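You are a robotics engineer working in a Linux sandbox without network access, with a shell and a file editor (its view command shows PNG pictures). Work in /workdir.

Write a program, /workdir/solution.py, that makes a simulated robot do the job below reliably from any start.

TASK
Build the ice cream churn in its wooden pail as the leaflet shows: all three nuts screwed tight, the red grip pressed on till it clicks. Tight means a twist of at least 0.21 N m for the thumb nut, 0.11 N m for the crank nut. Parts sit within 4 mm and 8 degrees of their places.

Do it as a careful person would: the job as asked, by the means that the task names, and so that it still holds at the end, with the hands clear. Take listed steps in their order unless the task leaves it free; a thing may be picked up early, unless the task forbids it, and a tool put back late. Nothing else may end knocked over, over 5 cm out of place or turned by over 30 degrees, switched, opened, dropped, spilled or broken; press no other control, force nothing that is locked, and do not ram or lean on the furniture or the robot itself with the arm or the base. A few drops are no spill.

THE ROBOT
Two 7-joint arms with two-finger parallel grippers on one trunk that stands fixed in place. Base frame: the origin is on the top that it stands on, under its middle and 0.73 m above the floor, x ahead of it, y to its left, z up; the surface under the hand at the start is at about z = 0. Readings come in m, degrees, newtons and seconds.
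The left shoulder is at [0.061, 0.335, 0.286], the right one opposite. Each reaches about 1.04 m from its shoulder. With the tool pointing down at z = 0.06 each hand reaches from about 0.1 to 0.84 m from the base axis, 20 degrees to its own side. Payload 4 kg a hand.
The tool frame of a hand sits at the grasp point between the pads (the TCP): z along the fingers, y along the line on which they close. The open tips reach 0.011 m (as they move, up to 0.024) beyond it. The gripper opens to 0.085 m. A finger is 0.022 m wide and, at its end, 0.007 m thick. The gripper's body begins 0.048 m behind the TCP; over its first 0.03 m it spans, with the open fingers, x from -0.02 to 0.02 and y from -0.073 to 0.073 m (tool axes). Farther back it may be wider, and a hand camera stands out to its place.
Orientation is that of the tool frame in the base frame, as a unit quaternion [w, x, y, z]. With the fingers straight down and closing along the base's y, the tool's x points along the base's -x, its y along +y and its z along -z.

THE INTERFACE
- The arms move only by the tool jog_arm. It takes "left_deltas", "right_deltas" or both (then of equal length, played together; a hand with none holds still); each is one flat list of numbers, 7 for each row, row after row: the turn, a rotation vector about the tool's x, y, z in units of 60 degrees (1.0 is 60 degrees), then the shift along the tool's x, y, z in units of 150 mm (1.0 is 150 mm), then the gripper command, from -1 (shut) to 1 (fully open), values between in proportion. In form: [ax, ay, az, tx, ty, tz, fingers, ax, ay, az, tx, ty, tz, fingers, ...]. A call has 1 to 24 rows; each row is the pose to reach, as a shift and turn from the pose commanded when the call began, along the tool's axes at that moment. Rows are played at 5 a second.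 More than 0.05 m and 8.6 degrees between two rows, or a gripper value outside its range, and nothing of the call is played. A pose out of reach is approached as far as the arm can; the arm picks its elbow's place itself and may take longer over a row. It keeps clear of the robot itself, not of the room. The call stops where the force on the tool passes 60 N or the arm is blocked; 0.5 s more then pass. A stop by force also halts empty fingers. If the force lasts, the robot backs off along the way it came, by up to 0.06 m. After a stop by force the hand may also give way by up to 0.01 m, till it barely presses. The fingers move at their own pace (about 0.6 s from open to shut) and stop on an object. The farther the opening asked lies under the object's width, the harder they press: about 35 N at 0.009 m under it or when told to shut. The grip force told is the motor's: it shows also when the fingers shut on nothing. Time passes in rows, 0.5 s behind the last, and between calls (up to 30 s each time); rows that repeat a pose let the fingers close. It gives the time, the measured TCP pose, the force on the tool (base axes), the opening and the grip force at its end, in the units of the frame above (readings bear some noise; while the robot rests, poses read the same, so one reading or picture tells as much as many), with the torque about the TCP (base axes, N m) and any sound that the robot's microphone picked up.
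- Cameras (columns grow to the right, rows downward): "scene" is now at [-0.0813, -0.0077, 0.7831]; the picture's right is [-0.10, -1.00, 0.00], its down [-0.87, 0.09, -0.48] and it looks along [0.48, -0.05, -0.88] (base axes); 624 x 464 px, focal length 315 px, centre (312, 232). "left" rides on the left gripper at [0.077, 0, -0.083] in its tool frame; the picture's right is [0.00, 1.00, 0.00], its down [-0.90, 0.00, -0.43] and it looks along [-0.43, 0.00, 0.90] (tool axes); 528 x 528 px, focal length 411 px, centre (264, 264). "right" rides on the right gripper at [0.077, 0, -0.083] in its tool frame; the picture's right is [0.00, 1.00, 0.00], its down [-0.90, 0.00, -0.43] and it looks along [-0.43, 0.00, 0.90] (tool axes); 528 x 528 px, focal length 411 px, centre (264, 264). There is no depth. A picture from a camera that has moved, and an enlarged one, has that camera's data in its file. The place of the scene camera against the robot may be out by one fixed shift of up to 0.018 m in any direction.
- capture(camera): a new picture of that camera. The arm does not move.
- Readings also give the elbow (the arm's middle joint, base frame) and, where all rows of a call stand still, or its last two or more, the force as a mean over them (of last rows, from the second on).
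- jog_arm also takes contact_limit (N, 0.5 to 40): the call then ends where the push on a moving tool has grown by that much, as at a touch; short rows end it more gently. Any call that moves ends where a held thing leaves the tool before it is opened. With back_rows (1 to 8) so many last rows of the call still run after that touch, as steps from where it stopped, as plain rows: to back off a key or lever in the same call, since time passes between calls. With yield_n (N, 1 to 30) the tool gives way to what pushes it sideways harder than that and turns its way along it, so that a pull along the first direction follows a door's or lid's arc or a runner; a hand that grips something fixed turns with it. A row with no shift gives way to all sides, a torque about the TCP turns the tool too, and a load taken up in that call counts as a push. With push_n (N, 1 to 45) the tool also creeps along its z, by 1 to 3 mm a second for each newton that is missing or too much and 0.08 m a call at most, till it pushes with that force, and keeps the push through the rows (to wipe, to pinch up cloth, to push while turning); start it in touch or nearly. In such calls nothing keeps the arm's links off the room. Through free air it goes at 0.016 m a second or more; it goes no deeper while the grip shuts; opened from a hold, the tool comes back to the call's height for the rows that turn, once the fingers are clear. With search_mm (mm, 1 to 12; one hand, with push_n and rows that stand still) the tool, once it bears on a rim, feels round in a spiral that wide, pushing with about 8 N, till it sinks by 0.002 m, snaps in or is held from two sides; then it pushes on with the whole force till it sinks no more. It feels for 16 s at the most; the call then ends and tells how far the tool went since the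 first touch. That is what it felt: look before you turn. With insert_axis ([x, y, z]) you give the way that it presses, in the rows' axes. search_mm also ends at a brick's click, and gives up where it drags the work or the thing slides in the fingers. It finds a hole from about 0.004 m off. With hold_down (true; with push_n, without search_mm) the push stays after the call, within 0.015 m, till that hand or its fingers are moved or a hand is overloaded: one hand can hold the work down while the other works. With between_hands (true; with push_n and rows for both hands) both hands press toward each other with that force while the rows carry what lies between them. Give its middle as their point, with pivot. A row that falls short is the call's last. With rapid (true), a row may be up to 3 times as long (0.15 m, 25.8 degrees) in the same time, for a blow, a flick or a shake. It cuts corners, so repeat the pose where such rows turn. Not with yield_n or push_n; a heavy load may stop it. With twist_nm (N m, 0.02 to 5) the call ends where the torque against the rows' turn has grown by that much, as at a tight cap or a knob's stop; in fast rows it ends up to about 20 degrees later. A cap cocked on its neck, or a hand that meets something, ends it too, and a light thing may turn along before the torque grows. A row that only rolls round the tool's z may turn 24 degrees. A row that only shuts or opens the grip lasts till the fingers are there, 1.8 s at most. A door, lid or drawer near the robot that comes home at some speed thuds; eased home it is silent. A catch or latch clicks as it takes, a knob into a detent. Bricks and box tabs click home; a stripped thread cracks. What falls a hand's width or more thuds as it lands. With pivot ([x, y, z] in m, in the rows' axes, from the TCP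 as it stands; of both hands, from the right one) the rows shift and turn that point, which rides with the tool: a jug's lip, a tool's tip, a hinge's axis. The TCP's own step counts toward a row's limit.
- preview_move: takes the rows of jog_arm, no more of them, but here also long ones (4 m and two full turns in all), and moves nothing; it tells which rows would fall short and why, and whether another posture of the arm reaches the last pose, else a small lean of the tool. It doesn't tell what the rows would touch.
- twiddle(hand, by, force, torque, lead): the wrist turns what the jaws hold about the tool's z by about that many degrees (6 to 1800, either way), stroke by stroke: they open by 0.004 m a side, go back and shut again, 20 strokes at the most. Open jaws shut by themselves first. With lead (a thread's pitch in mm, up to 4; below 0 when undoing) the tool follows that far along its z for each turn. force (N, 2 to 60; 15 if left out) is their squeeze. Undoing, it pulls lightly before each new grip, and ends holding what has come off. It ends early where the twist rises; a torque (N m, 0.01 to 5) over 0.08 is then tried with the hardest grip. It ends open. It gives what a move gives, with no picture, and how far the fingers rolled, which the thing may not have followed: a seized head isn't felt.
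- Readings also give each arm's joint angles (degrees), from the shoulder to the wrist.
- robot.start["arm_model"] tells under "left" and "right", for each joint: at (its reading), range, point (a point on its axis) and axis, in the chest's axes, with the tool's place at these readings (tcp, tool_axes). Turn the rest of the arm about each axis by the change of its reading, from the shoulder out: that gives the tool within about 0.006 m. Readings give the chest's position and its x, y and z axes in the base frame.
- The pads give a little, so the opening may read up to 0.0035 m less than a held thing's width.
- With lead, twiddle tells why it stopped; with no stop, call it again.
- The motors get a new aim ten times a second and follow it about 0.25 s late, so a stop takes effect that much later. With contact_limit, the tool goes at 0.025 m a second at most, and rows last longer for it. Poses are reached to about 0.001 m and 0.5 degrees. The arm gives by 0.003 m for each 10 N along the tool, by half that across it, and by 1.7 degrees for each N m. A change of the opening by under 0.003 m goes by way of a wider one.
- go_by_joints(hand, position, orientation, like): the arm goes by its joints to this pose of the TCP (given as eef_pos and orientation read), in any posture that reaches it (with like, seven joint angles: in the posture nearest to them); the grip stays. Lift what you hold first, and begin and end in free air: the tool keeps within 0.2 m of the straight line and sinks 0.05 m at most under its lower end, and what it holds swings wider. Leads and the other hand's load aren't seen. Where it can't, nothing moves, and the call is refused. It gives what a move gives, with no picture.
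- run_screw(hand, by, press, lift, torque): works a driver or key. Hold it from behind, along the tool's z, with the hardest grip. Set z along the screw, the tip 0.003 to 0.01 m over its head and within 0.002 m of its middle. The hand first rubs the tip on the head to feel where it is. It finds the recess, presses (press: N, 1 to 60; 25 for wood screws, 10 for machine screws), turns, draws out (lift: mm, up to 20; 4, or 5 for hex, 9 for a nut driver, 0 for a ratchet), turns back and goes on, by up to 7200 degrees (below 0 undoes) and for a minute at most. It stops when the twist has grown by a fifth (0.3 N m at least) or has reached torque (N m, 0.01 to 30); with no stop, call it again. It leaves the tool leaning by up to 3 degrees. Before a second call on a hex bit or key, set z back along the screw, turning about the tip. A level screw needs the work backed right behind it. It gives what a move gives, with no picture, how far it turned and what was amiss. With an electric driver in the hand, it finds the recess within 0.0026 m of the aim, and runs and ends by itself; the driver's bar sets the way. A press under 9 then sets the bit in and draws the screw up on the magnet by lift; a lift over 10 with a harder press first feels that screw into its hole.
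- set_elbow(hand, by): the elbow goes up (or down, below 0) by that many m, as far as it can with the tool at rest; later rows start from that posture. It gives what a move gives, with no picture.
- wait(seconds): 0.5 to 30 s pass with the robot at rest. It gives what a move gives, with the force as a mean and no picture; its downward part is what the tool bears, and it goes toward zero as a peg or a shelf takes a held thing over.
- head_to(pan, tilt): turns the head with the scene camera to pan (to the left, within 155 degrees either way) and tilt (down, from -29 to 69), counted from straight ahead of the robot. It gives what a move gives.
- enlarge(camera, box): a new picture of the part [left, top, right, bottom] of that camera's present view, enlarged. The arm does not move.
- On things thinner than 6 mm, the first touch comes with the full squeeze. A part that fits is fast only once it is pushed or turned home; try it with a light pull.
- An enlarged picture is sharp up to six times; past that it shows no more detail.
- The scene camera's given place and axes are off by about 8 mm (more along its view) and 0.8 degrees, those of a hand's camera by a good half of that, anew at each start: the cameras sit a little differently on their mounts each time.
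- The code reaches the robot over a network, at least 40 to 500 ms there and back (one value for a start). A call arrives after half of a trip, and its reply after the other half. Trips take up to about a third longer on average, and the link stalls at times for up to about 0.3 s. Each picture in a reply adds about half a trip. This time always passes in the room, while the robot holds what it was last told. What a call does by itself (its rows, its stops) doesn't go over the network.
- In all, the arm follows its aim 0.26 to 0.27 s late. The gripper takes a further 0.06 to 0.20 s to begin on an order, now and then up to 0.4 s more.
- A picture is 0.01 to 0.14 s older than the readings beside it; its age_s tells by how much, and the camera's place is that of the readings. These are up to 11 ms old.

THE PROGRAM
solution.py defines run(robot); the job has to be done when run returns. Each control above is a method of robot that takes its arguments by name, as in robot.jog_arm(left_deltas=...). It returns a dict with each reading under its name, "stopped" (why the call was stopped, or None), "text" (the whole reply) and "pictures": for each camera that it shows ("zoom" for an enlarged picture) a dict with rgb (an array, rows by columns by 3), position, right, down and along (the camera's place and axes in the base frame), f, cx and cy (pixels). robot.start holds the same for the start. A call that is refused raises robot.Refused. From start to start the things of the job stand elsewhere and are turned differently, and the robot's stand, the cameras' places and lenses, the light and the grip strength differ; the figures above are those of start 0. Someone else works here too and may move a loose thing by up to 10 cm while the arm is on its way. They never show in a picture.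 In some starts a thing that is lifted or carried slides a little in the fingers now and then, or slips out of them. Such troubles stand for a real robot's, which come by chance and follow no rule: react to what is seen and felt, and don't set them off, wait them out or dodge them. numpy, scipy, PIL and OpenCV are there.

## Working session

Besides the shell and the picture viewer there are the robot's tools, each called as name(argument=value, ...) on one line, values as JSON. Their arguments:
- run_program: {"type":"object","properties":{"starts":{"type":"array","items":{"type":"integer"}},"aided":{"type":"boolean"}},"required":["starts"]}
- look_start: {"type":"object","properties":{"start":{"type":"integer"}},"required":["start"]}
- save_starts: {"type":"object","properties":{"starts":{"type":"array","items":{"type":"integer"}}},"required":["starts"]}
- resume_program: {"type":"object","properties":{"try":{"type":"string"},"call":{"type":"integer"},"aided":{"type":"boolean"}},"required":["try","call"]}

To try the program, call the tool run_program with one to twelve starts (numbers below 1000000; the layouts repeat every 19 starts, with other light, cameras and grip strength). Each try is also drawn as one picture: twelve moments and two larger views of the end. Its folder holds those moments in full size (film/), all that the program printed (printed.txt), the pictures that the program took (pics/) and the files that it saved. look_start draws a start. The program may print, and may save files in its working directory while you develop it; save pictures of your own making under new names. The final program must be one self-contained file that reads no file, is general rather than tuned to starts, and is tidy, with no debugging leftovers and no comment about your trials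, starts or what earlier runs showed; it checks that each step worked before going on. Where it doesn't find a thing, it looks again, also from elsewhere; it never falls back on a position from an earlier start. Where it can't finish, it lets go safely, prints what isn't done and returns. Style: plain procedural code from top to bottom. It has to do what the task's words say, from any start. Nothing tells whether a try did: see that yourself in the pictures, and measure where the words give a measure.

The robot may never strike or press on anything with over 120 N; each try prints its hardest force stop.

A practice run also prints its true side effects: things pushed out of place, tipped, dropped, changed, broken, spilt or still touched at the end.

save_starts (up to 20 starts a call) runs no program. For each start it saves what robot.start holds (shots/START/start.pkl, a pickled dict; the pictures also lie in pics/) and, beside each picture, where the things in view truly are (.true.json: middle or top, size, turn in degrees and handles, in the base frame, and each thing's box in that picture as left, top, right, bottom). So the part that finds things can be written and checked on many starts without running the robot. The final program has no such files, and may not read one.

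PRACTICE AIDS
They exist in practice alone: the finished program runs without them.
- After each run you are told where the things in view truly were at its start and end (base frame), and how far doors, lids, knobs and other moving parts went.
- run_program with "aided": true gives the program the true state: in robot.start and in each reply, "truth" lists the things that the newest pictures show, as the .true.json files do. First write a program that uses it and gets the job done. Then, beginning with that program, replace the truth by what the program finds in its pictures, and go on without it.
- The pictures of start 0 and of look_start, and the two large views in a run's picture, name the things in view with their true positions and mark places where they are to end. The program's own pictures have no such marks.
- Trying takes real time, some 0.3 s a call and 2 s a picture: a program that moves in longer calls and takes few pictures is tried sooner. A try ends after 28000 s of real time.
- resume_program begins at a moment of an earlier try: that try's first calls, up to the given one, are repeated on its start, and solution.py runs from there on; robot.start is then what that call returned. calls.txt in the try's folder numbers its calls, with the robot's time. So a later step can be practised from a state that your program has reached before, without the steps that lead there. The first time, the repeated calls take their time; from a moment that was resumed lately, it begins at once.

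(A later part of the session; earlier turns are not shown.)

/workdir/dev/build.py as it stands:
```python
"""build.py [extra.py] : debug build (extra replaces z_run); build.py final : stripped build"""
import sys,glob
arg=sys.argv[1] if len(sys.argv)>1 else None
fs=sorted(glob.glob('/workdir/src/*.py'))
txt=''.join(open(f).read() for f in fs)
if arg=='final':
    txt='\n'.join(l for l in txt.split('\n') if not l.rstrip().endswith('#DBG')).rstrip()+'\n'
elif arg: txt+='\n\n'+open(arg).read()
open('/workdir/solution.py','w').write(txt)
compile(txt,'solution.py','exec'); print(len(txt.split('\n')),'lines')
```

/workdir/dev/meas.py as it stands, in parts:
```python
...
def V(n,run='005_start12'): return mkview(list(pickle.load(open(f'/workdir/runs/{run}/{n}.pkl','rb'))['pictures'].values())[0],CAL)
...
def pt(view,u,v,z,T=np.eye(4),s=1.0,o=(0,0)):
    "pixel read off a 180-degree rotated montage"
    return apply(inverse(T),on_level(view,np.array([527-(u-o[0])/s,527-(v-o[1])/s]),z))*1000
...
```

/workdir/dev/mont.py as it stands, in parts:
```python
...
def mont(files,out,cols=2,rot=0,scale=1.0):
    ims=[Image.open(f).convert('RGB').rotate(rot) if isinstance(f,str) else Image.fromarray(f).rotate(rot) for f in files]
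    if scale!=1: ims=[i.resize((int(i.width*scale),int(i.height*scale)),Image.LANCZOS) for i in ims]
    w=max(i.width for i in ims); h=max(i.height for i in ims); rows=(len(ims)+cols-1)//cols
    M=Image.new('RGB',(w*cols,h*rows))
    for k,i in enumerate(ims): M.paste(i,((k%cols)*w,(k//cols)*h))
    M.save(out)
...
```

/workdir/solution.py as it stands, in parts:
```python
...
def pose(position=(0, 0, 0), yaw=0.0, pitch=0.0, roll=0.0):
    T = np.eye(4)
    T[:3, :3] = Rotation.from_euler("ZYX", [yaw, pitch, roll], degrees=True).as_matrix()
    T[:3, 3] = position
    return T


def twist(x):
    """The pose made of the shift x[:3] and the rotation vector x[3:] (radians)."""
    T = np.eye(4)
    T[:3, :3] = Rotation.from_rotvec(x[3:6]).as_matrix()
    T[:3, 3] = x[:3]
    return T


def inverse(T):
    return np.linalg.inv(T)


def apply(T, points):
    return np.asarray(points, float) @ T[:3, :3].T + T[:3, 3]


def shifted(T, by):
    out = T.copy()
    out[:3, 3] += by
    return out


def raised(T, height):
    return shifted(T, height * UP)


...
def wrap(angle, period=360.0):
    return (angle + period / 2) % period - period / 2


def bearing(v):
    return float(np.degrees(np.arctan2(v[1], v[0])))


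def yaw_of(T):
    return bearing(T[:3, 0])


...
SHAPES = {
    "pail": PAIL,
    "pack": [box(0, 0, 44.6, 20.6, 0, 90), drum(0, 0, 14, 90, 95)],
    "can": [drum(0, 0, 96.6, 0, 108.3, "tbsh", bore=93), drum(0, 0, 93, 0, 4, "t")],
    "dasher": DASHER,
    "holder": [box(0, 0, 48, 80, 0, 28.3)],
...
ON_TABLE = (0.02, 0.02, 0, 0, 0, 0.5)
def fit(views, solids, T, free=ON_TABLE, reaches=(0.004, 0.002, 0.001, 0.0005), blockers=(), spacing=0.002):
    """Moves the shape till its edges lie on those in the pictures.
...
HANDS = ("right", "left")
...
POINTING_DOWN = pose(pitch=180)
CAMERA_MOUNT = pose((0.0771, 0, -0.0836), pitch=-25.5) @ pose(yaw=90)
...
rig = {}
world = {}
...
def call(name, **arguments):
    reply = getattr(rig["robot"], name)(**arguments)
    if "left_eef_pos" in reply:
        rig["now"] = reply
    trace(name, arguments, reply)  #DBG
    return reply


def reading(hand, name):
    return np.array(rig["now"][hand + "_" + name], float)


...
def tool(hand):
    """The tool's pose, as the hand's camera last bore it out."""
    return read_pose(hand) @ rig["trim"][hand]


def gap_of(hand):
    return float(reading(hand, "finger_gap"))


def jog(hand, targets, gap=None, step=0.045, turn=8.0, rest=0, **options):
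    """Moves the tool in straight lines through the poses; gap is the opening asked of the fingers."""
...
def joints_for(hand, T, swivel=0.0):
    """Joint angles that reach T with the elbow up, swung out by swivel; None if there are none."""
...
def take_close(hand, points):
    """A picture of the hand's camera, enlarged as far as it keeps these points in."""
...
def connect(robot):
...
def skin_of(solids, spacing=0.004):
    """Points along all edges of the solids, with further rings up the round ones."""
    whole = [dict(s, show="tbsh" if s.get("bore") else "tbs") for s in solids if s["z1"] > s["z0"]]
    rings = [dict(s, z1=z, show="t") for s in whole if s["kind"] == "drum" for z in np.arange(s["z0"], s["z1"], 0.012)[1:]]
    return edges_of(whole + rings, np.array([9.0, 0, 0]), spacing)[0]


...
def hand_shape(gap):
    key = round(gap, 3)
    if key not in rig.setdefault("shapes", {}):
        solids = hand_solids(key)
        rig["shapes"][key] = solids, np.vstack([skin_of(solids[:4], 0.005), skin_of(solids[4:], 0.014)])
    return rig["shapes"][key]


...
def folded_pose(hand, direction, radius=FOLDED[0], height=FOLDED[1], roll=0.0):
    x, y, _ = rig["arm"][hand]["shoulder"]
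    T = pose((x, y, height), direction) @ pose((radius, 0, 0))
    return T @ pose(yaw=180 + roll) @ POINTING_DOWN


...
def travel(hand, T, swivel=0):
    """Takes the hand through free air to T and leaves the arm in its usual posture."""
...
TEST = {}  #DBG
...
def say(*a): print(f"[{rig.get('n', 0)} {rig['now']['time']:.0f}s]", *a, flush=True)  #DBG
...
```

```bash
cd /workdir && cat dev/meas.py dev/mont.py dev/pk.py dev/t2.py; ls shots/12 shots/12/pics runs runs/008_start0 runs/005_start12
```

```text
import pickle,sys,glob
import numpy as np
for f in ['a_head','b_parts','c_geom','d_fit']: exec(open(f'/workdir/src/{f}.py').read())
sys.path.insert(0,'/workdir/dev')
from mont import mont
np.set_printoptions(precision=4,suppress=True,linewidth=160)
def mkview(p,cal=np.eye(4),f0=410.9):
    T=np.eye(4); R=np.c_[p['right'],p['down'],p['along']]; u,_,vt=np.linalg.svd(R); T[:3,:3]=u@vt; T[:3,3]=p['position']
    return dict(rgb=p['rgb'],given=T,pose=T@cal,f=p['f'],centre=np.array([p['cx'],p['cy']])-0.5,zoom=p['f']/f0,cache={},fingers=[])
CAL=twist(np.r_[np.array([8.1153,1.129,7.3086])*1e-3,np.radians([0.3554,0.3714,0.2787])])
def V(n,run='005_start12'): return mkview(list(pickle.load(open(f'/workdir/runs/{run}/{n}.pkl','rb'))['pictures'].values())[0],CAL)
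def overlay(view,items,blockers=(),spacing=0.001,scale=1,crop=True):
    im=cv2.resize(view['rgb'],None,fx=scale,fy=scale,interpolation=cv2.INTER_CUBIC).copy()
    for solids,T in items:
        P,_=visible_edges(view,solids,T,blockers,spacing)
        for u in project(view,apply(T,P))[0]: cv2.circle(im,tuple(int(round(x)) for x in (u+0.5)*scale-0.5),0 if scale<2 else 1,(255,0,255),-1)
    return im
def pt(view,u,v,z,T=np.eye(4),s=1.0,o=(0,0)):
    "pixel read off a 180-degree rotated montage"
    return apply(inverse(T),on_level(view,np.array([527-(u-o[0])/s,527-(v-o[1])/s]),z))*1000
def tri(*obs):
    A=np.zeros((3,3));b=np.zeros(3)
    for view,u,v,s,o in obs:
        d=rays_of(view,np.array([527-(u-o[0])/s,527-(v-o[1])/s])); d/=norm(d); M=np.eye(3)-np.outer(d,d); A+=M; b+=M@view['pose'][:3,3]
    return np.linalg.solve(A,b)*1000
def fitdims(make,dims,T,views,fixed=(),reaches=(0.003,0.002,0.001,0.001,0.0005,0.0005),yaw=True,spacing=0.001537):
    dims=dict(dims); keys=[k for k in dims if k not in fixed]
    for reach in reaches:
        J=[];m=[];W=[]
        for view in views:
            eye=apply(inverse(T),view['pose'][:3,3]); sol=make(**dims)
            P,Tn=edges_of(sol,eye,spacing); keep=~hidden_by(sol,P,eye)&unhidden(view,apply(T,P),())
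            if keep.sum()<5: continue
            px,n,size=edge_normals(view,T,P[keep],Tn[keep]); off,st=find_edges(view,px,n,max(reach/np.median(size),1.5))
            cols=[((project(view,apply(T@twist(1e-6*np.eye(6)[k]),P[keep]))[0]-px)*n).sum(1)*1e3 for k in (0,1,5)]
            for k in keys:
                for e in (1e-3,-1e-3):
                    Q=edges_of(make(**{**dims,k:dims[k]+e}),eye,spacing)[0]
                    if len(Q)==len(P): break
                cols.append(((project(view,apply(T,Q[keep]))[0]-px)*n).sum(1)/e)
            J.append(np.array(cols).T*size[:,None]*1e3); m.append(off*size*1e3); W.append(np.minimum(st/CLEAR_EDGE,1)**2*min(view['zoom'],4)/4)
        J=np.vstack(J);m=np.concatenate(m);W=np.concatenate(W); x=np.zeros(J.shape[1]); reg=np.ones(len(x))*0.05; reg[2]=1e-5 if yaw else 1e9
        for k in range(10):
            w=W/(1+((m-J@x)/(reach*500))**2)**2; H=J.T@(J*w[:,None])+np.diag(reg); x=np.linalg.solve(H,J.T@(w*m))
        T=T@twist(np.array([x[0],x[1],0,0,0,x[2]])*1e-3)
        for k,d in zip(keys,x[3:]): dims[k]+=d
    sd=np.sqrt(np.diag(np.linalg.inv(H)))*0.3
    print(T[:2,3].round(4),round(yaw_of(T),2),' '.join(f'{k}={dims[k]:.2f}({s:.2f})' for k,s in zip(keys,sd[3:])),'mad',np.median(abs(m-J@x)).round(3))
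    return dims,T
import sys, numpy as np
from PIL import Image
def mont(files,out,cols=2,rot=0,scale=1.0):
    ims=[Image.open(f).convert('RGB').rotate(rot) if isinstance(f,str) else Image.fromarray(f).rotate(rot) for f in files]
    if scale!=1: ims=[i.resize((int(i.width*scale),int(i.height*scale)),Image.LANCZOS) for i in ims]
    w=max(i.width for i in ims); h=max(i.height for i in ims); rows=(len(ims)+cols-1)//cols
    M=Image.new('RGB',(w*cols,h*rows))
    for k,i in enumerate(ims): M.paste(i,((k%cols)*w,(k//cols)*h))
    M.save(out)
if __name__=='__main__':
    out=sys.argv[1]; cols=int(sys.argv[2]); rot=int(sys.argv[3]); sc=float(sys.argv[4]); mont(sys.argv[5:],out,cols,rot,sc)
import sys,pickle
sys.path.insert(0,'/workdir/dev')
from mont import mont
def pic(f):
    r=pickle.load(open(f,'rb')); return list(r['pictures'].values())[0]
if __name__=='__main__':
    mont([pic(f)['rgb'] for f in sys.argv[4:]],sys.argv[1],int(sys.argv[2]),180,float(sys.argv[3]))
import pickle,glob,numpy as np,sys,cv2,json
sys.path.insert(0,'/workdir/dev')
from base import *
from scipy.optimize import least_squares
np.set_printoptions(precision=4,suppress=True,linewidth=160)
for k in (19,20,21,26,30,37):
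    a=json.load(open(f'shots/{k}/pics/000_scene.true.json'))['things']; b=json.load(open(f'shots/{k%19}/pics/000_scene.true.json'))['things']
    s=pickle.load(open(f'shots/{k}/start.pkl','rb'))
    print(k,[ (x['centre'][:2],y['centre'][:2]) for x,y in zip(a[:3],b[:3])], s['right_joint angles'])
fs=[f'runs/005_start12/{n}.pkl' for n in ['cal0','cal1','cal2','cal3','cal4','cal5','w0','w1','pailobl_0','pailobl2_0','dashobl_0']]
P=[list(pickle.load(open(f,'rb'))['pictures'].values())[0] for f in fs]
sift=cv2.SIFT_create(3000)
K=[sift.detectAndCompute(cv2.cvtColor(p['rgb'],cv2.COLOR_RGB2GRAY),None) for p in P]
def cam(p,x):
    R=np.c_[p['right'],p['down'],p['along']]; u,_,vt=np.linalg.svd(R); R=u@vt
    return p['position']+R@x[:3]*1e-3, R@Rot.from_rotvec(x[3:6],degrees=True).as_matrix()
def rays(p,uv,x):
    c,R=cam(p,x); f=p['f']*(1+x[6]*1e-2); d=np.c_[(uv[:,0]+0.5-p['cx'])/f,(uv[:,1]+0.5-p['cy'])/f,np.ones(len(uv))]
    if p['f']<420:
        r2=(d[:,:2]**2).sum(1); d[:,:2]*=(1+x[7]*1e-2*r2)[:,None]
    d=d@R.T; return c,d/np.linalg.norm(d,axis=1)[:,None]
M=[]
bf=cv2.BFMatcher()
for i in range(len(P)):
    for j in range(i):
        m=[a for a,b in bf.knnMatch(K[i][1],K[j][1],2) if a.distance<0.7*b.distance]
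        if len(m)<5: continue
        a=np.array([K[i][0][q.queryIdx].pt for q in m])-0.25; b=np.array([K[j][0][q.trainIdx].pt for q in m])-0.25
        M.append([i,j,a,b])
def res(x,split=False):
    o=[]
    for i,j,a,b in M:
        c1,d1=rays(P[i],a,x); c2,d2=rays(P[j],b,x)
        n=np.cross(d1,d2); nn=np.linalg.norm(n,axis=1)
        o.append((n@(c1-c2))/nn*1000)
    return o if split else np.concatenate(o)
x=np.zeros(8)
for thr in (15,3,1):
    r=res(x,True)
    for m,e in zip(M,r):
        k=abs(e)<thr; m[2]=m[2][k]; m[3]=m[3][k]
    s=least_squares(lambda y:res(np.r_[y,0,0]),x[:6],loss='soft_l1',f_scale=0.2); x[:6]=s.x
    print(thr,len(s.fun),x,np.median(abs(s.fun)))
s=least_squares(res,x,loss='soft_l1',f_scale=0.2); print(s.x,np.median(abs(s.fun)), np.sqrt(np.diag(np.linalg.inv(s.jac.T@s.jac)))*0.2)
for m,e in zip(M,res(x,True)):
    if len(e)>15: print(m[0],m[1],len(e),round(np.median(e),3),round(e.std(),3))
runs:
001_start0
003_start0
004_start0
005_start12
007_start12
008_start0
008_start1
008_start2
008_start3
008_start4
008_start5
008_start6
008_start7
008_start8
008_start9

runs/005_start12:
cal0.pkl
cal1.pkl
cal2.pkl
cal3.pkl
cal4.pkl
cal5.pkl
calls.txt
canobl_0.pkl
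cantop_0.pkl
crankobl_0.pkl
cranktop_0.pkl
cranktop_1.pkl
dashobl2_0.pkl
dashobl2_1.pkl
dashobl2_2.pkl
dashobl_0.pkl
dashobl_1.pkl
dashobl_2.pkl
dashtop_0.pkl
dashtop_1.pkl
film
film.png
lidobl_0.pkl
nutobl_0.pkl
nuttop_0.pkl
pailobl2_0.pkl
pailobl_0.pkl
pailobl_1.pkl
pailtop_0.pkl
pics
printed.txt
slatobl_0.pkl
slatobl_1.pkl
slattop_0.pkl
slattop_1.pkl
solution.py
w0.pkl
w1.pkl

runs/008_start0:
calls.txt
film
film.png
pics
printed.txt
solution.py
v0012.pkl
v0014.pkl

shots/12:
pics
start.pkl

shots/12/pics:
000_left.json
000_left.png
000_left.true.json
000_right.json
000_right.png
000_right.true.json
000_scene.json
000_scene.png
000_scene.true.json
```

look_start(start=12)

```text
time: 0.0
left_eef_pos: [0.5433, 0.0112, 0.282]
left_orientation: [0.0, 0.0, 1.0, 0.0]
left_wrist_force: [0.3, 0.8, 0.7]
left_moment: [0.03, -0.02, -0.01]
left_finger_gap: 0.0852
left_gripper_force: 0.1
left_joint angles: [26.5, 40.1, -15.6, 54.3, 10.0, 86.7, 140.9]
left_elbow: [0.3063, 0.2124, 0.6106]
right_eef_pos: [0.3815, -0.2566, 0.3679]
right_orientation: [0.001, 0.0, 1.0, 0.0]
right_wrist_force: [0.4, 0.1, -0.4]
right_moment: [-0.02, 0.02, 0.05]
right_finger_gap: 0.0851
right_gripper_force: 0.1
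right_joint angles: [121.3, -27.6, 76.0, 94.6, 26.7, 92.3, 134.1]
right_elbow: [0.1667, -0.4852, 0.6614]
chest position: [0.0001, 0.0, 0.2859]
chest axes: [[1.0, 0.0, 0.0], [0.0, 1.0, 0.0], [0.0, 0.0, 1.0]]
head pan, tilt: [-15.6, 58.3]
pictures: runs/009_start12/pics/000_scene.png, runs/009_start12/pics/000_right.png, runs/009_start12/pics/000_left.png
```

View /workdir/runs/009_start12/pics/000_scene.png

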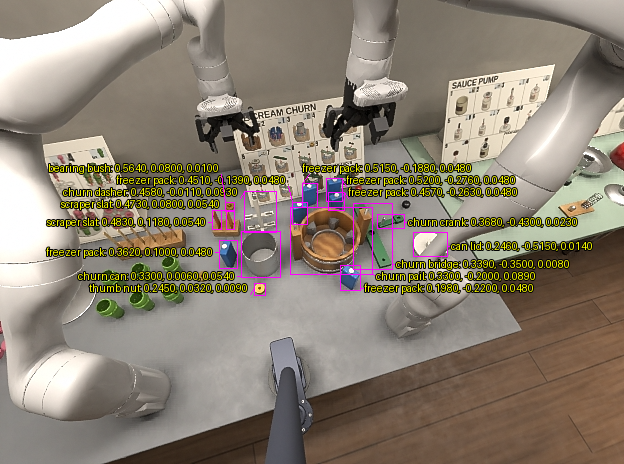

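```bash
cd /workdir && python3 -c "
import json
for c in ('scene','right','left'):
    d=json.load(open(f'shots/12/pics/000_{c}.true.json'))
    print(c,d.keys())
    for t in d['things']: print('  ',t)
"; tail -40 runs/008_start0/printed.txt | cut -c1-200; cat runs/008_start0/calls.txt | head -20
```

```text
scene dict_keys(['time_s', 'things'])
   {'name': 'churn pail', 'centre': [0.33, -0.2, 0.089], 'size': [0.226, 0.18, 0.178], 'yaw': -90.0, 'tilt': 0, 'foot_top_z': [0.0, 0.178], 'box': [290, 207, 372, 274]}
   {'name': 'freezer pack', 'centre': [0.362, 0.1, 0.048], 'size': [0.046, 0.022, 0.095], 'yaw': 156.0, 'tilt': 0, 'foot_top_z': [0.0, 0.095], 'box': [219, 240, 237, 268]}
   {'name': 'freezer pack', 'centre': [0.451, -0.139, 0.048], 'size': [0.046, 0.022, 0.095], 'yaw': -91.0, 'tilt': 0, 'foot_top_z': [0.0, 0.095], 'box': [292, 202, 307, 224]}
   {'name': 'freezer pack', 'centre': [0.198, -0.22, 0.048], 'size': [0.046, 0.022, 0.095], 'yaw': -143.0, 'tilt': 0, 'foot_top_z': [0.0, 0.095], 'box': [340, 265, 360, 290]}
   {'name': 'freezer pack', 'centre': [0.515, -0.188, 0.048], 'size': [0.046, 0.022, 0.095], 'yaw': -83.0, 'tilt': 0, 'foot_top_z': [0.0, 0.095], 'box': [302, 183, 317, 207]}
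   {'name': 'freezer pack', 'centre': [0.457, -0.263, 0.048], 'size': [0.046, 0.022, 0.095], 'yaw': 99.0, 'tilt': 0, 'foot_top_z': [0.0, 0.095], 'box': [328, 192, 344, 210]}
   {'name': 'freezer pack', 'centre': [0.52, -0.276, 0.048], 'size': [0.046, 0.022, 0.095], 'yaw': -90.0, 'tilt': 0, 'foot_top_z': [0.0, 0.095], 'box': [326, 178, 342, 201]}
   {'name': 'scraper slat', 'centre': [0.483, 0.118, 0.054], 'size': [0.02, 0.005, 0.092], 'yaw': -15.0, 'tilt': 0, 'foot_top_z': [0.008, 0.1], 'box': [212, 210, 221, 229]}
   {'name': 'scraper slat', 'centre': [0.473, 0.08, 0.054], 'size': [0.02, 0.005, 0.092], 'yaw': -15.0, 'tilt': 0, 'foot_top_z': [0.008, 0.1], 'box': [226, 210, 234, 229]}
   {'name': 'churn can', 'centre': [0.33, 0.006, 0.054], 'size': [0.098, 0.098, 0.108], 'yaw': 94.0, 'tilt': 0, 'foot_top_z': [0.0, 0.108], 'box': [241, 231, 280, 277]}
   {'name': 'churn dasher', 'centre': [0.458, -0.011, 0.093], 'size': [0.089, 0.09, 0.186], 'yaw': -92.0, 'tilt': 0, 'foot_top_z': [0.0, 0.186], 'box': [244, 191, 276, 232]}
   {'name': 'can lid', 'centre': [0.246, -0.515, 0.014], 'size': [0.106, 0.106, 0.027], 'yaw': -95.0, 'tilt': 0, 'foot_top_z': [0.0, 0.027], 'box': [413, 232, 447, 256]}
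   {'name': 'churn bridge', 'centre': [0.339, -0.35, 0.008], 'size': [0.24, 0.038, 0.015], 'yaw': 0.0, 'tilt': 0, 'foot_top_z': [0.0, 0.015], 'box': [353, 203, 392, 269]}
   {'name': 'bearing bush', 'centre': [0.564, 0.08, 0.01], 'size': [0.03, 0.03, 0.019], 'yaw': 38.0, 'tilt': 0, 'foot_top_z': [0.0, 0.019], 'box': [225, 202, 234, 211]}
   {'name': 'churn crank', 'centre': [0.368, -0.43, 0.023], 'size': [0.088, 0.026, 0.046], 'yaw': 95.0, 'tilt': 0, 'foot_top_z': [0.0, 0.046], 'box': [377, 214, 404, 228]}
   {'name': 'thumb nut', 'centre': [0.245, 0.032, 0.009], 'size': [0.03, 0.03, 0.018], 'yaw': 97.0, 'tilt': 0, 'foot_top_z': [0.0, 0.018], 'box': [254, 283, 265, 295]}
right dict_keys(['time_s', 'things'])
   {'name': 'churn pail', 'centre': [0.33, -0.2, 0.089], 'size': [0.226, 0.18, 0.178], 'yaw': -90.0, 'tilt': 0, 'foot_top_z': [0.0, 0.178], 'box': [162, 0, 509, 208]}
   {'name': 'freezer pack', 'centre': [0.362, 0.1, 0.048], 'size': [0.046, 0.022, 0.095], 'yaw': 156.0, 'tilt': 0, 'foot_top_z': [0.0, 0.095]}
   {'name': 'freezer pack', 'centre': [0.451, -0.139, 0.048], 'size': [0.046, 0.022, 0.095], 'yaw': -91.0, 'tilt': 0, 'foot_top_z': [0.0, 0.095], 'box': [338, 201, 403, 249]}
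   {'name': 'freezer pack', 'centre': [0.198, -0.22, 0.048], 'size': [0.046, 0.022, 0.095], 'yaw': -143.0, 'tilt': 0, 'foot_top_z': [0.0, 0.095]}
   {'name': 'freezer pack', 'centre': [0.515, -0.188, 0.048], 'size': [0.046, 0.022, 0.095], 'yaw': -83.0, 'tilt': 0, 'foot_top_z': [0.0, 0.095], 'box': [292, 253, 344, 310]}
   {'name': 'freezer pack', 'centre': [0.457, -0.263, 0.048], 'size': [0.046, 0.022, 0.095], 'yaw': 99.0, 'tilt': 0, 'foot_top_z': [0.0, 0.095], 'box': [221, 205, 271, 258]}
   {'name': 'freezer pack', 'centre': [0.52, -0.276, 0.048], 'size': [0.046, 0.022, 0.095], 'yaw': -90.0, 'tilt': 0, 'foot_top_z': [0.0, 0.095], 'box': [211, 258, 257, 313]}
   {'name': 'scraper slat', 'centre': [0.483, 0.118, 0.054], 'size': [0.02, 0.005, 0.092], 'yaw': -15.0, 'tilt': 0, 'foot_top_z': [0.008, 0.1]}
   {'name': 'scraper slat', 'centre': [0.473, 0.08, 0.054], 'size': [0.02, 0.005, 0.092], 'yaw': -15.0, 'tilt': 0, 'foot_top_z': [0.008, 0.1]}
   {'name': 'churn can', 'centre': [0.33, 0.006, 0.054], 'size': [0.098, 0.098, 0.108], 'yaw': 94.0, 'tilt': 0, 'foot_top_z': [0.0, 0.108], 'box': [473, 38, 528, 155]}
   {'name': 'churn dasher', 'centre': [0.458, -0.011, 0.093], 'size': [0.089, 0.09, 0.186], 'yaw': -92.0, 'tilt': 0, 'foot_top_z': [0.0, 0.186], 'box': [430, 176, 528, 266]}
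   {'name': 'can lid', 'centre': [0.246, -0.515, 0.014], 'size': [0.106, 0.106, 0.027], 'yaw': -95.0, 'tilt': 0, 'foot_top_z': [0.0, 0.027], 'box': [0, 0, 27, 57]}
   {'name': 'churn bridge', 'centre': [0.339, -0.35, 0.008], 'size': [0.24, 0.038, 0.015], 'yaw': 0.0, 'tilt': 0, 'foot_top_z': [0.0, 0.015], 'box': [124, 0, 188, 221]}
   {'name': 'bearing bush', 'centre': [0.564, 0.08, 0.01], 'size': [0.03, 0.03, 0.019], 'yaw': 38.0, 'tilt': 0, 'foot_top_z': [0.0, 0.019], 'box': [516, 289, 528, 314]}
   {'name': 'churn crank', 'centre': [0.368, -0.43, 0.023], 'size': [0.088, 0.026, 0.046], 'yaw': 95.0, 'tilt': 0, 'foot_top_z': [0.0, 0.046], 'box': [32, 121, 129, 153]}
   {'name': 'thumb nut', 'centre': [0.245, 0.032, 0.009], 'size': [0.03, 0.03, 0.018], 'yaw': 97.0, 'tilt': 0, 'foot_top_z': [0.0, 0.018]}
left dict_keys(['time_s', 'things'])
   {'name': 'churn pail', 'centre': [0.33, -0.2, 0.089], 'size': [0.226, 0.18, 0.178], 'yaw': -90.0, 'tilt': 0, 'foot_top_z': [0.0, 0.178]}
   {'name': 'freezer pack', 'centre': [0.362, 0.1, 0.048], 'size': [0.046, 0.022, 0.095], 'yaw': 156.0, 'tilt': 0, 'foot_top_z': [0.0, 0.095]}
   {'name': 'freezer pack', 'centre': [0.451, -0.139, 0.048], 'size': [0.046, 0.022, 0.095], 'yaw': -91.0, 'tilt': 0, 'foot_top_z': [0.0, 0.095], 'box': [0, 9, 95, 57]}
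   {'name': 'freezer pack', 'centre': [0.198, -0.22, 0.048], 'size': [0.046, 0.022, 0.095], 'yaw': -143.0, 'tilt': 0, 'foot_top_z': [0.0, 0.095]}
   {'name': 'freezer pack', 'centre': [0.515, -0.188, 0.048], 'size': [0.046, 0.022, 0.095], 'yaw': -83.0, 'tilt': 0, 'foot_top_z': [0.0, 0.095], 'box': [0, 112, 50, 154]}
   {'name': 'freezer pack', 'centre': [0.457, -0.263, 0.048], 'size': [0.046, 0.022, 0.095], 'yaw': 99.0, 'tilt': 0, 'foot_top_z': [0.0, 0.095]}
   {'name': 'freezer pack', 'centre': [0.52, -0.276, 0.048], 'size': [0.046, 0.022, 0.095], 'yaw': -90.0, 'tilt': 0, 'foot_top_z': [0.0, 0.095]}
   {'name': 'scraper slat', 'centre': [0.483, 0.118, 0.054], 'size': [0.02, 0.005, 0.092], 'yaw': -15.0, 'tilt': 0, 'foot_top_z': [0.008, 0.1], 'box': [396, 72, 455, 110]}
   {'name': 'scraper slat', 'centre': [0.473, 0.08, 0.054], 'size': [0.02, 0.005, 0.092], 'yaw': -15.0, 'tilt': 0, 'foot_top_z': [0.008, 0.1], 'box': [346, 53, 390, 92]}
   {'name': 'churn can', 'centre': [0.33, 0.006, 0.054], 'size': [0.098, 0.098, 0.108], 'yaw': 94.0, 'tilt': 0, 'foot_top_z': [0.0, 0.108]}
   {'name': 'churn dasher', 'centre': [0.458, -0.011, 0.093], 'size': [0.089, 0.09, 0.186], 'yaw': -92.0, 'tilt': 0, 'foot_top_z': [0.0, 0.186], 'box': [151, 0, 298, 114]}
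   {'name': 'can lid', 'centre': [0.246, -0.515, 0.014], 'size': [0.106, 0.106, 0.027], 'yaw': -95.0, 'tilt': 0, 'foot_top_z': [0.0, 0.027]}
   {'name': 'churn bridge', 'centre': [0.339, -0.35, 0.008], 'size': [0.24, 0.038, 0.015], 'yaw': 0.0, 'tilt': 0, 'foot_top_z': [0.0, 0.015]}
   {'name': 'bearing bush', 'centre': [0.564, 0.08, 0.01], 'size': [0.03, 0.03, 0.019], 'yaw': 38.0, 'tilt': 0, 'foot_top_z': [0.0, 0.019], 'box': [324, 171, 360, 208]}
   {'name': 'churn crank', 'centre': [0.368, -0.43, 0.023], 'size': [0.088, 0.026, 0.046], 'yaw': 95.0, 'tilt': 0, 'foot_top_z': [0.0, 0.046]}
   {'name': 'thumb nut', 'centre': [0.245, 0.032, 0.009], 'size': [0.03, 0.03, 0.018], 'yaw': 97.0, 'tilt': 0, 'foot_top_z': [0.0, 0.018]}
[2 2s] leg left [ 12.  22. -30.  65.  11.  96. 140.] [ 31.  -3.   0.  78.  -0. 105.   0.] [ 12.  22. -30.  65.  11.  96. 140.]
[4 14s] leg right [123. -28.  74.  89.  27.  98. 134.] [ 65. -21.  56.  86.  20. 100. 100.] [ 69. -26.  54.  87.  24. 102.  96.]
[5 16s] leg right [ 65. -21.  56.  86.  20. 100. 100.] [  6. -15.  37.  83.  13. 102.  67.] [ 32. -25.  44.  85.  24. 107.  51.]
[7 21s] leg right [  6. -15.  37.  83.  13. 102.  67.] [-52.  -9.  19.  80.   7. 104.  33.] [-17. -15.  40.  82.  15. 105.  22.]
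[9 27s] leg right [-52.  -9.  19.  80.   7. 104.  33.] [-110.   -3.   -0.   78.    0.  105.    0.] [-68.  -5.  37.  79.   3. 106.  -4.]
[10 29s] folded 23.019779920578003
[14 33s] done 28.491430521011353 03:31:07
1 1.1 s jog_arm
2 2.5 s jog_arm
3 10.6 s go_by_joints
4 13.7 s jog_arm
5 16.5 s jog_arm
6 18.6 s go_by_joints
7 21.4 s jog_arm
8 23.9 s go_by_joints
9 26.7 s jog_arm
10 29.3 s go_by_joints
11 30.8 s head_to
12 31.1 s capture
13 33.3 s head_to
14 33.6 s capture
```

```bash
cd /workdir && python3 dev/pk.py view/a.png 3 0.9 runs/005_start12/{w0,w1,cal0,cal1,cal2,cal3}.pkl
```

```text
(no output)
```

View /workdir/view/a.png

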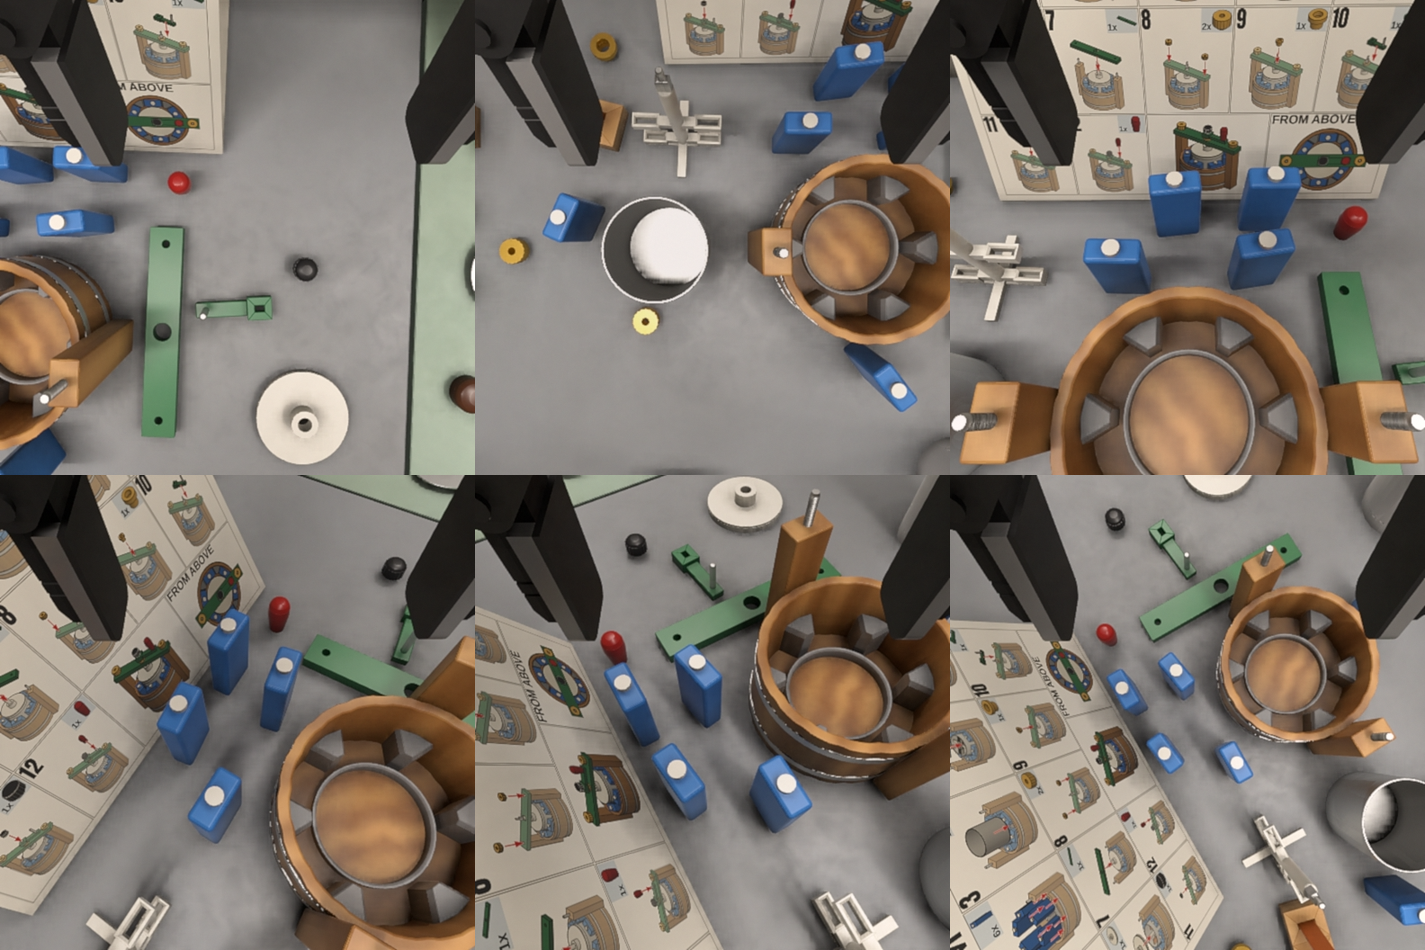

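```bash
cd /workdir && cat > /tmp/a.py <<'E'
exec(open('/workdir/dev/meas.py').read())
s=0.9; W=475
w0,w1,c0,c1,c2,c3=[V(n) for n in 'w0 w1 cal0 cal1 cal2 cal3'.split()]
print('grip',pt(w0,178,182,0.035,s=s), pt(c0,1350,232,0.0,s=s,o=(950,0)))
print('cnut',pt(w0,305,269,0.012,s=s), pt(c2,636,545,0.01,s=s,o=(475,475)))
print('nut2',pt(w1,511,251,0.018,s=s,o=(475,0)),'nut1',pt(w1,645,321,0.018,s=s,o=(475,0)))
print('leaflet foot',pt(c0,995,197,0,s=s,o=(950,0)),pt(c0,1379,196,0,s=s,o=(950,0)))
E
python3 /tmp/a.py; cat runs/005_start12/solution.py | head -60; cat dev/t4.py | head -40
```

```text
grip [ 507.3305 -363.5978   35.    ] [ 508.42   -373.9006    0.    ]
cnut [ 416.4329 -510.2195   12.    ] [ 415.8503 -512.0031   10.    ]
nut2 [326.4078 188.1059  18.    ] nut1 [245.2368  32.6816  18.    ]
leaflet foot [554.7984  20.4662   0.    ] [ 553.3924 -414.9971    0.    ]
import sys,os,time
sys.path.insert(0,'/workdir/dev')
from base import *
def run(robot):
    init(robot)
    move('left',[0.40,0.38,0.38])
    h='right'
    def view(name,pt,yaw,pitch,dist,half=None):
        R=tilt(yaw,pitch); p=view_pose(pt,R,dist)
        r=move(h,p,R)
        err=np.linalg.norm(pose(h)[0]-p)
        print(name,np.round(p,3),round(err,4),r['stopped'],r['right_joint angles'])
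        if half is None: r=snap(h,name)
        else:
            for k,(q,hf) in enumerate(half): r=zoom_at(h,name+f'_{k}',q,hf)
        return r
    for k,(yaw,pitch,d) in enumerate([(0,0,0.3),(-60,0,0.3),(-120,0,0.3),(-120,20,0.42),(0,25,0.42),(60,10,0.3)]):
        view(f'cal{k}',[0.46,-0.21,0.095],yaw,pitch,d)
    r=view('w0',[0.45,-0.45,0.0],0,25.5,0.45)
    for t in r['truth']: print(t)
    r=view('w1',[0.33,-0.02,0.0],0,25.5,0.45)
    for t in r['truth']: print(t)
    T={t['name']:t for t in robot.start['truth']}
    pail=np.array(T['churn pail']['centre']); pail[2]=0.05
    view('pailtop',pail,0,25.5,0.33,[(pail,0.13)])
    view('pailobl',pail,0,-10,0.40,[(pail,0.13),(pail+[0,0.1,0.115],0.035)])
    view('pailobl2',pail,-90,-15,0.40,[(pail,0.13)])
    d=np.array(T['churn dasher']['centre'])
    view('dashtop',d,0,25.5,0.26,[(d,0.05),(d+[0,0,0.08],0.02)])
    view('dashobl',d,0,-25,0.38,[(d,0.10),(d+[0,0,0.075],0.03),(d+[0,0,-0.05],0.055)])
    view('dashobl2',d,80,-25,0.38,[(d,0.10),(d+[0,0,0.075],0.03),(d+[0,0,-0.05],0.055)])
    d=np.array(T['churn can']['centre'])
    view('cantop',d,0,25.5,0.30,[(d,0.075)])
    view('canobl',d,0,0,0.30,[(d,0.085)])
    d=np.array([0.475,0.10,0.05])
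    view('slatobl',d,45,-10,0.33,[(d,0.07),([0.56,0.08,0.01],0.03)])
    view('slattop',d,0,25.5,0.30,[(d,0.06),([0.56,0.08,0.01],0.03)])
    d=np.array([0.24,0.03,0.01])
    view('nuttop',d,0,25.5,0.32,[(d,0.03)])
    view('nutobl',d,90,-10,0.36,[(d,0.03)])
    d=np.array(T['churn crank']['centre'])
    view('cranktop',d,0,25.5,0.30,[(d,0.055),([0.34,-0.35,0.01],0.13)])
    view('crankobl',d,-30,-15,0.36,[(d,0.055)])
    d=np.array(T['can lid']['centre'])
    view('lidobl',d,-60,-10,0.36,[(d,0.07)])
exec(open('/workdir/dev/meas.py').read())
top,ob,ob2,w0,w1=V('pailtop_0'),V('pailobl_0'),V('pailobl2_0'),V('w0'),V('w1')
T=pose((0.33,-0.2,0),-90)
print('stud top',tri((ob2,298,766,1,(0,528)),(w1,1399,809,1,(1056,528))))
print('post corner',tri((ob2,237,800,1,(0,528)),(w1,1408,783,1,(1056,528))), tri((ob2,358,853,1,(0,528)),(w1,1376,833,1,(1056,528))))
for z in (0.06,0.07,0.08): print('rim',z,pt(top,285,46,z,T),pt(top,285,472,z,T),pt(ob,815,66,z,T,1,(528,0)),pt(ob,815,388,z,T,1,(528,0)))
for z in (0.02,0.03): print('ring',z,pt(top,283,156,z,T),pt(top,283,362,z,T),pt(ob,813,205,z,T,1,(528,0)))
print('rib',tri((top,340,103,1,(0,0)),(ob,864,140,1,(528,0))),tri((top,391,133,1,(0,0)),(ob,912,161,1,(528,0))),tri((top,342,154,1,(0,0)),(ob,870,178,1,(528,0))))
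d1,d2,d0=V('dashobl_0'),V('dashobl2_0'),V('dashtop_0')
print('dasher top',tri((d1,1349,32,1,(1056,0)),(d2,1352,563,1,(1056,528))))
for a,b in [((1232,282),(1351,859)),((1462,286),(1385,913))]: print(tri((d1,*a,1,(1056,0)),(d2,*b,1,(1056,528))))
print(tri((d1,1462,286,1,(1056,0)),(d2,1385,913,1,(1056,528))),tri((d1,1450,390,1,(1056,0)),(d2,1379,1013,1,(1056,528))))
```

```bash
cd /workdir && cat > dev/xl.py <<'E'
import json
CAL=twist(np.r_[np.array([8.1153,1.129,7.3086])*1e-3,np.radians([0.3554,0.3714,0.2787])])
H='right'
P12=dict(pail=(0.33,-0.2,-90),can=(0.33,0.006,0),dasher=(0.458,-0.011,-92),lid=(0.246,-0.515,0),bridge=(0.339,-0.35,0),bush=(0.564,0.08,0),
  nut1=(0.2452,0.0325,0),nut2=(0.3264,0.1881,0),cnut=(0.416,-0.511,0),grip=(0.508,-0.367,0),holder=(0.478,0.099,-15),crank=(0.3706,-0.460,95),
  packs=[(0.362,0.1,156),(0.451,-0.139,-91),(0.198,-0.22,-143),(0.515,-0.188,-83),(0.457,-0.263,99),(0.52,-0.276,-90)])
def at(p): return pose((p[0],p[1],0),p[2])
def setup12(robot):
    now=robot.start
    class R: start=pickle.load(open('/workdir/shots/12/start.pkl','rb'))
    connect(R); rig['robot']=robot; rig['mount']['right']=CAL
    if 'left_eef_pos' in now: rig['now']=now
    else: call('wait',seconds=0.5)
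    world.update(things=[],clutter=np.zeros((0,3)))
    for h in HANDS:
        if reading(h,'gripper_force')>3: rig['gap'][h]=max(0,gap_of(h)-0.012)
        else: rig['gap'][h]=gap_of(h)
def aim(p,yaw,pitch=0): return pose(p,yaw,pitch)@POINTING_DOWN
def look_pose(p,yaw,pitch,dist):
    T=aim((0,0,0),yaw,pitch); C=T@CAMERA_MOUNT
    return shifted(T,np.array(p)-C[:3,3]-dist*C[:3,2])
def fly(T,h=H,z=0.30):
    T0=tool(h); z=max(z,T[2,3])
    if T0[2,3]<z-0.01: jog(h,[raised(T0,z-T0[2,3])])
    travel(h,raised(T,z-T[2,3]))
    if z>T[2,3]: jog(h,[T])
def st(msg,h=H):
    T=tool(h); say(msg,'p',(T[:3,3]*1e3).round(1),'yaw',round(yaw_of(T),1),'gap',round(gap_of(h)*1e3,1),'gf',reading(h,'gripper_force'),'F',rig['now'].get(h+'_mean force',reading(h,'wrist_force')),'M',reading(h,'moment'))
def show(T): return f"{(T[:3,3]*1e3).round(2)} ypr {Rotation.from_matrix(T[:3,:3]).as_euler('ZYX',degrees=True).round(2)}"
def bounds(kind,T): return apply(T,skin_of(SHAPES[kind],0.02))
def near_yaw(yaw,p,period,h=H):
    out=bearing(np.array(p[:2])-rig['arm'][h]['shoulder'][:2])+180
    return out+wrap(yaw-out,period)
def refine(kind,T,h=H,free=ON_TABLE,blockers=(),reaches=(0.003,0.002,0.001,0.0005)):
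    v=take_close(h,bounds(kind,T)); T2,s=fit([v],SHAPES[kind],T,free,reaches,blockers)
    say('fit',kind,show(T2),'d',show(inverse(T)@T2),round(s,2),'view',v['n']); return T2
E
cat > dev/x2.py <<'E'
exec(open('/workdir/dev/xl.py').read())
def run(robot):
    setup12(robot); TEST['jpg']=0
    for hand in HANDS:
        T=tool(hand); jog(hand,[raised(T,max(0,0.40-T[2,3]))])
    travel('left',folded_pose('left',20))
    for name,z,views in (('cnut',0.01,((150,25.5,0.2),(120,-20,0.22),(60,-40,0.25))),('grip',0.022,((90,25.5,0.22),(70,-20,0.26),(90,-40,0.26))),('nut2',0.01,((270,25.5,0.25),(300,-30,0.25)))):
        p=np.array([*P12[name][:2],z])
        for yaw,pitch,d in views:
            T=look_pose(p,yaw,pitch,d); say(name,show(T),joints_for(H,T))
            try: fly(T)
            except Trouble as e: say(e); continue
            v=take_close(H,p+np.array(list(itertools.product((-1,1),repeat=3)))*(z+0.008)); say('view',v['n'])
    jog(H,[raised(tool(H),0.15)])
    p=np.array([0.33,-0.2,0.05])
    for yaw in (180,270,90):
        fly(look_pose(p,yaw,20,0.36)); refine('pail',at(P12['pail']))
E
python3 dev/build.py dev/x2.py; python3 - <<'E'
exec(open('/workdir/solution.py').read())
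class R: start=pickle.load(open('/workdir/shots/12/start.pkl','rb'))
setup12(R)
for name,z,views in (('cnut',0.01,((150,25.5,0.2),(120,-20,0.22),(60,-40,0.25))),('grip',0.022,((90,25.5,0.22),(70,-20,0.26),(90,-40,0.26))),('nut2',0.01,((270,25.5,0.25),(300,-30,0.25)))):
    p=np.array([*P12[name][:2],z])
    for yaw,pitch,d in views:
        T=look_pose(p,yaw,pitch,d); print(name,show(T),joints_for(H,T), apply(T,hand_shape(0.085)[1])[:,2].min().round(3), (T@CAMERA_MOUNT)[:3,3])
E
```

```text
769 lines
cnut [ 386.9  -494.2   101.35] ypr [-30.  -25.5 180. ] [-24.7762  19.7886  -0.     143.513  -14.5238  -8.9919   9.6355] 0.087 [ 0.416 -0.511  0.21 ]
cnut [ 443.94 -559.39  112.01] ypr [-60.  20. 180.] [-36.3192  43.5582  -0.      83.1664  -8.31    71.8893 -19.7979] 0.098 [ 0.4945 -0.6469  0.1642]
cnut [ 358.65 -610.33   99.19] ypr [-120.   40. -180.] [-66.2577  45.2126  -0.      96.2875 -33.7957  68.724  -32.5944] 0.084 [ 0.3023 -0.708   0.1137]
grip [ 508.   -333.4   133.35] ypr [-90.  -25.5 180. ] [  16.1664   34.826    -0.       99.2328   29.4618   57.2131 -124.8146] 0.119 [ 0.508 -0.367  0.242]
grip [ 479.13 -446.31  152.05] ypr [-110.   20. -180.] [-29.408   29.2426  -0.     102.7144 -24.6239  54.0784 -64.9493] 0.138 [ 0.4446 -0.5413  0.2042]
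grip [ 508.   -490.79  115.34] ypr [ -90.   40. -180.] [-38.7699  51.3641  -0.      77.2484 -30.5307  80.5878 -38.1362] 0.1 [ 0.508  -0.6036  0.1298]
nut2 [326.4  154.5  151.35] ypr [ 90.  -25.5 180. ] [ 52.8331  30.5378  -0.     103.2693 -32.1451  29.2636  63.1146] 0.137 [0.3264 0.1881 0.26  ]
nut2 [277.67 272.5  117.75] ypr [120.  30. 180.] None 0.103 [0.2234 0.3665 0.1516]
```

```bash
cd /workdir && sed -i 's/((270,25.5,0.25),(300,-30,0.25))/((270,25.5,0.25),(0,-35,0.25))/' dev/x2.py && python3 dev/build.py dev/x2.py
```

```text
769 lines
```

run_program(starts=[12])

```text
start 12: the program ran to its end; ended at 110 s after 48 calls; force stops 0; side effects: none; picture: runs/010_start12/film.png
truly, at the start (base frame, m): churn pail middle [0.33, -0.2, 0.089], turned -90.0 degrees; freezer pack middle [0.362, 0.1, 0.048], turned 156.0 degrees; freezer pack middle [0.451, -0.139, 0.048], turned -91.0 degrees; freezer pack middle [0.198, -0.22, 0.048], turned -143.0 degrees; freezer pack middle [0.515, -0.188, 0.048], turned -83.0 degrees; freezer pack middle [0.457, -0.263, 0.048], turned 99.0 degrees; freezer pack middle [0.52, -0.276, 0.048], turned -90.0 degrees; scraper slat middle [0.483, 0.118, 0.054], turned -15.0 degrees; scraper slat middle [0.473, 0.08, 0.054], turned -15.0 degrees; churn can middle [0.33, 0.006, 0.054], turned 94.0 degrees; churn dasher middle [0.458, -0.011, 0.093], turned -92.0 degrees; can lid middle [0.246, -0.515, 0.014], turned -95.0 degrees; churn bridge middle [0.339, -0.35, 0.008], turned 0.0 degrees; bearing bush middle [0.564, 0.08, 0.01], turned 38.0 degrees; churn crank middle [0.368, -0.43, 0.023], turned 95.0 degrees; thumb nut middle [0.245, 0.032, 0.009], turned 97.0 degrees
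truly, at the end (base frame, m): churn pail middle [0.33, -0.2, 0.089], turned -90.0 degrees; freezer pack middle [0.362, 0.1, 0.048], turned 156.0 degrees; freezer pack middle [0.451, -0.139, 0.048], turned -91.0 degrees; freezer pack middle [0.198, -0.22, 0.048], turned -143.0 degrees; freezer pack middle [0.515, -0.188, 0.048], turned -83.0 degrees; freezer pack middle [0.457, -0.263, 0.048], turned 99.0 degrees; freezer pack middle [0.52, -0.276, 0.048], turned -90.0 degrees; scraper slat middle [0.483, 0.118, 0.054], turned -15.0 degrees; scraper slat middle [0.473, 0.08, 0.054], turned -15.0 degrees; churn can middle [0.33, 0.006, 0.054], turned 94.0 degrees; churn dasher middle [0.458, -0.011, 0.093], turned -92.0 degrees; can lid middle [0.246, -0.515, 0.014], turned -95.0 degrees; churn bridge middle [0.339, -0.35, 0.008], turned 0.0 degrees; bearing bush middle [0.564, 0.08, 0.01], turned 38.0 degrees; churn crank middle [0.368, -0.43, 0.023], turned 95.0 degrees; thumb nut middle [0.245, 0.032, 0.009], turned 97.0 degrees
.] [-66.2577  45.2126  -0.      96.2875 -33.7957  68.724  -32.5944]
[14 32s] leg right [-33.  33.   7.  66. -11. 100. -21.] [-66.  29.  -0.  83. -31.  94. -49.] [-56.  29.  16.  83. -36.  98. -43.]
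[16 34s] view 16
[16 34s] grip [ 508.   -333.4   133.35] ypr [-90.  -25.5 180. ] [  16.1664   34.826    -0.       99.2328   29.4618   57.2131 -124.8146]
[17 36s] leg right [-56.  29.  17.  83. -37.  98. -43.] [  16.   23.   -0.   84.   25.   81. -112.] [-56.  29.  17.  83. -37.  98. -43.]
[20 42s] view 20
[20 42s] grip [ 479.13 -446.31  152.05] ypr [-110.   20. -180.] [-29.408   29.2426  -0.     102.7144 -24.6239  54.0784 -64.9493]
[21 44s] leg right [  17.   23.    2.   84.   24.   81. -111.] [-29.  19.  -0.  88. -20.  77. -75.] [  17.   23.    2.   84.   24.   81. -111.]
[24 49s] view 24
[24 49s] grip [ 508.   -490.79  115.34] ypr [ -90.   40. -180.] [-38.7699  51.3641  -0.      77.2484 -30.5307  80.5878 -38.1362]
[26 53s] leg right [-28.  19.   2.  88. -21.  77. -75.] [-39.  40.  -0.  64. -31. 102. -51.] [-41.  40.  -3.  63. -29. 102. -52.]
[28 54s] view 28
[28 54s] nut2 [326.4  154.5  151.35] ypr [ 90.  -25.5 180. ] [ 52.8331  30.5378  -0.     103.2693 -32.1451  29.2636  63.1146]
[30 60s] leg right [-40.  40.  -4.  64. -29. 102. -52.] [  6.  30.  -2.  76. -24.  77.  -3.] [ -8.  32. -25.  75. -12.  74. -12.]
[32 66s] leg right [  6.  30.  -2.  76. -24.  77.  -3.] [ 53.  20.  -0.  89. -19.  52.  47.] [ 35.  22. -25.  88.  -6.  50.  36.]
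[35 69s] view 35
[35 69s] nut2 [219.92 188.1  108.85] ypr [180.  35. 180.] [91.957  44.73   -0.     90.3102 44.0447 55.5426 58.9224]
[36 71s] leg right [ 51.  20.  -2.  89. -18.  52.  46.] [92. 31. -0. 76. 36. 77. 78.] [ 51.  20.  -2.  89. -18.  52.  46.]
[39 77s] view 39
[42 86s] leg right [90. 31. -3. 75. 37. 79. 78.] [ 40. -13.  -0. 122.  15.  57. -47.] [ 66. -15.  19. 123.  23.  59. -56.]
[44 88s] fit pail [ 329.51 -199.51    0.  ] ypr [-89.97   0.     0.  ] d [-0.49 -0.49  0.  ] ypr [0.03 0.   0.  ] 0.9 view 44
[44 88s] leg right [ 40. -13.  -0. 122.  15.  56. -46.] [  3.  -3.  -0. 114. -21.  69.  95.] [ 40. -13.  -0. 122.  15.  56. -46.]
[46 96s] fit pail [ 329.54 -199.72    0.  ] ypr [-89.97   0.     0.  ] d [-0.28 -0.46  0.  ] ypr [0.03 0.   0.  ] 0.92 view 46
[46 96s] leg right [ 10.  -4.   7. 114. -21.  69.  94.] [  42.    9.   -0.  100.   15.   84. -136.] [ 10.  -4.   7. 114. -21.  69.  94.]
[48 109s] fit pail [ 329.56 -199.36    0.  ] ypr [-89.93   0.     0.  ] d [-0.64 -0.44  0.  ] ypr [0.07 0.   0.  ] 0.9 view 48
```

```bash
cd /workdir && cat >> dev/meas.py <<'E'
def L(run,n):
    f=glob.glob(f'/workdir/runs/{run:03d}_*/v{n:04d}.pkl') if isinstance(run,int) else [f'/workdir/runs/{run}/v{n:04d}.pkl']
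    v=pickle.load(open(f[0],'rb'))
    if v['rgb'].ndim<3: v['rgb']=cv2.imdecode(v['rgb'],1)
    return v
E
cat > dev/sv.py <<'E'
"sv.py run cols scale [n ...] -> view/a.png"
exec(open('/workdir/dev/meas.py').read())
run=sys.argv[1]; run=int(run) if run.isdigit() else run
d=glob.glob(f'/workdir/runs/{run:03d}_*')[0] if isinstance(run,int) else '/workdir/runs/'+run
ns=[int(a) for a in sys.argv[4:]] or [int(f[-8:-4]) for f in sorted(glob.glob(d+'/v*.pkl'))]
ims=[]
for n in ns:
    v=L(run,n); im=v['rgb'] if v['camera']=='scene' else v['rgb'][::-1,::-1]
    im=im.copy(); cv2.putText(im,str(n),(4,24),0,0.8,(255,255,0),2); ims.append(im)
mont(ims,'/workdir/view/a.png',int(sys.argv[2]),0,float(sys.argv[3])); print(ns)
E
python3 dev/sv.py 10 4 0.7; grep '<' runs/010_start12/printed.txt | head
```

```text
[8, 12, 16, 20, 24, 28, 35, 39, 44, 46, 48]
```

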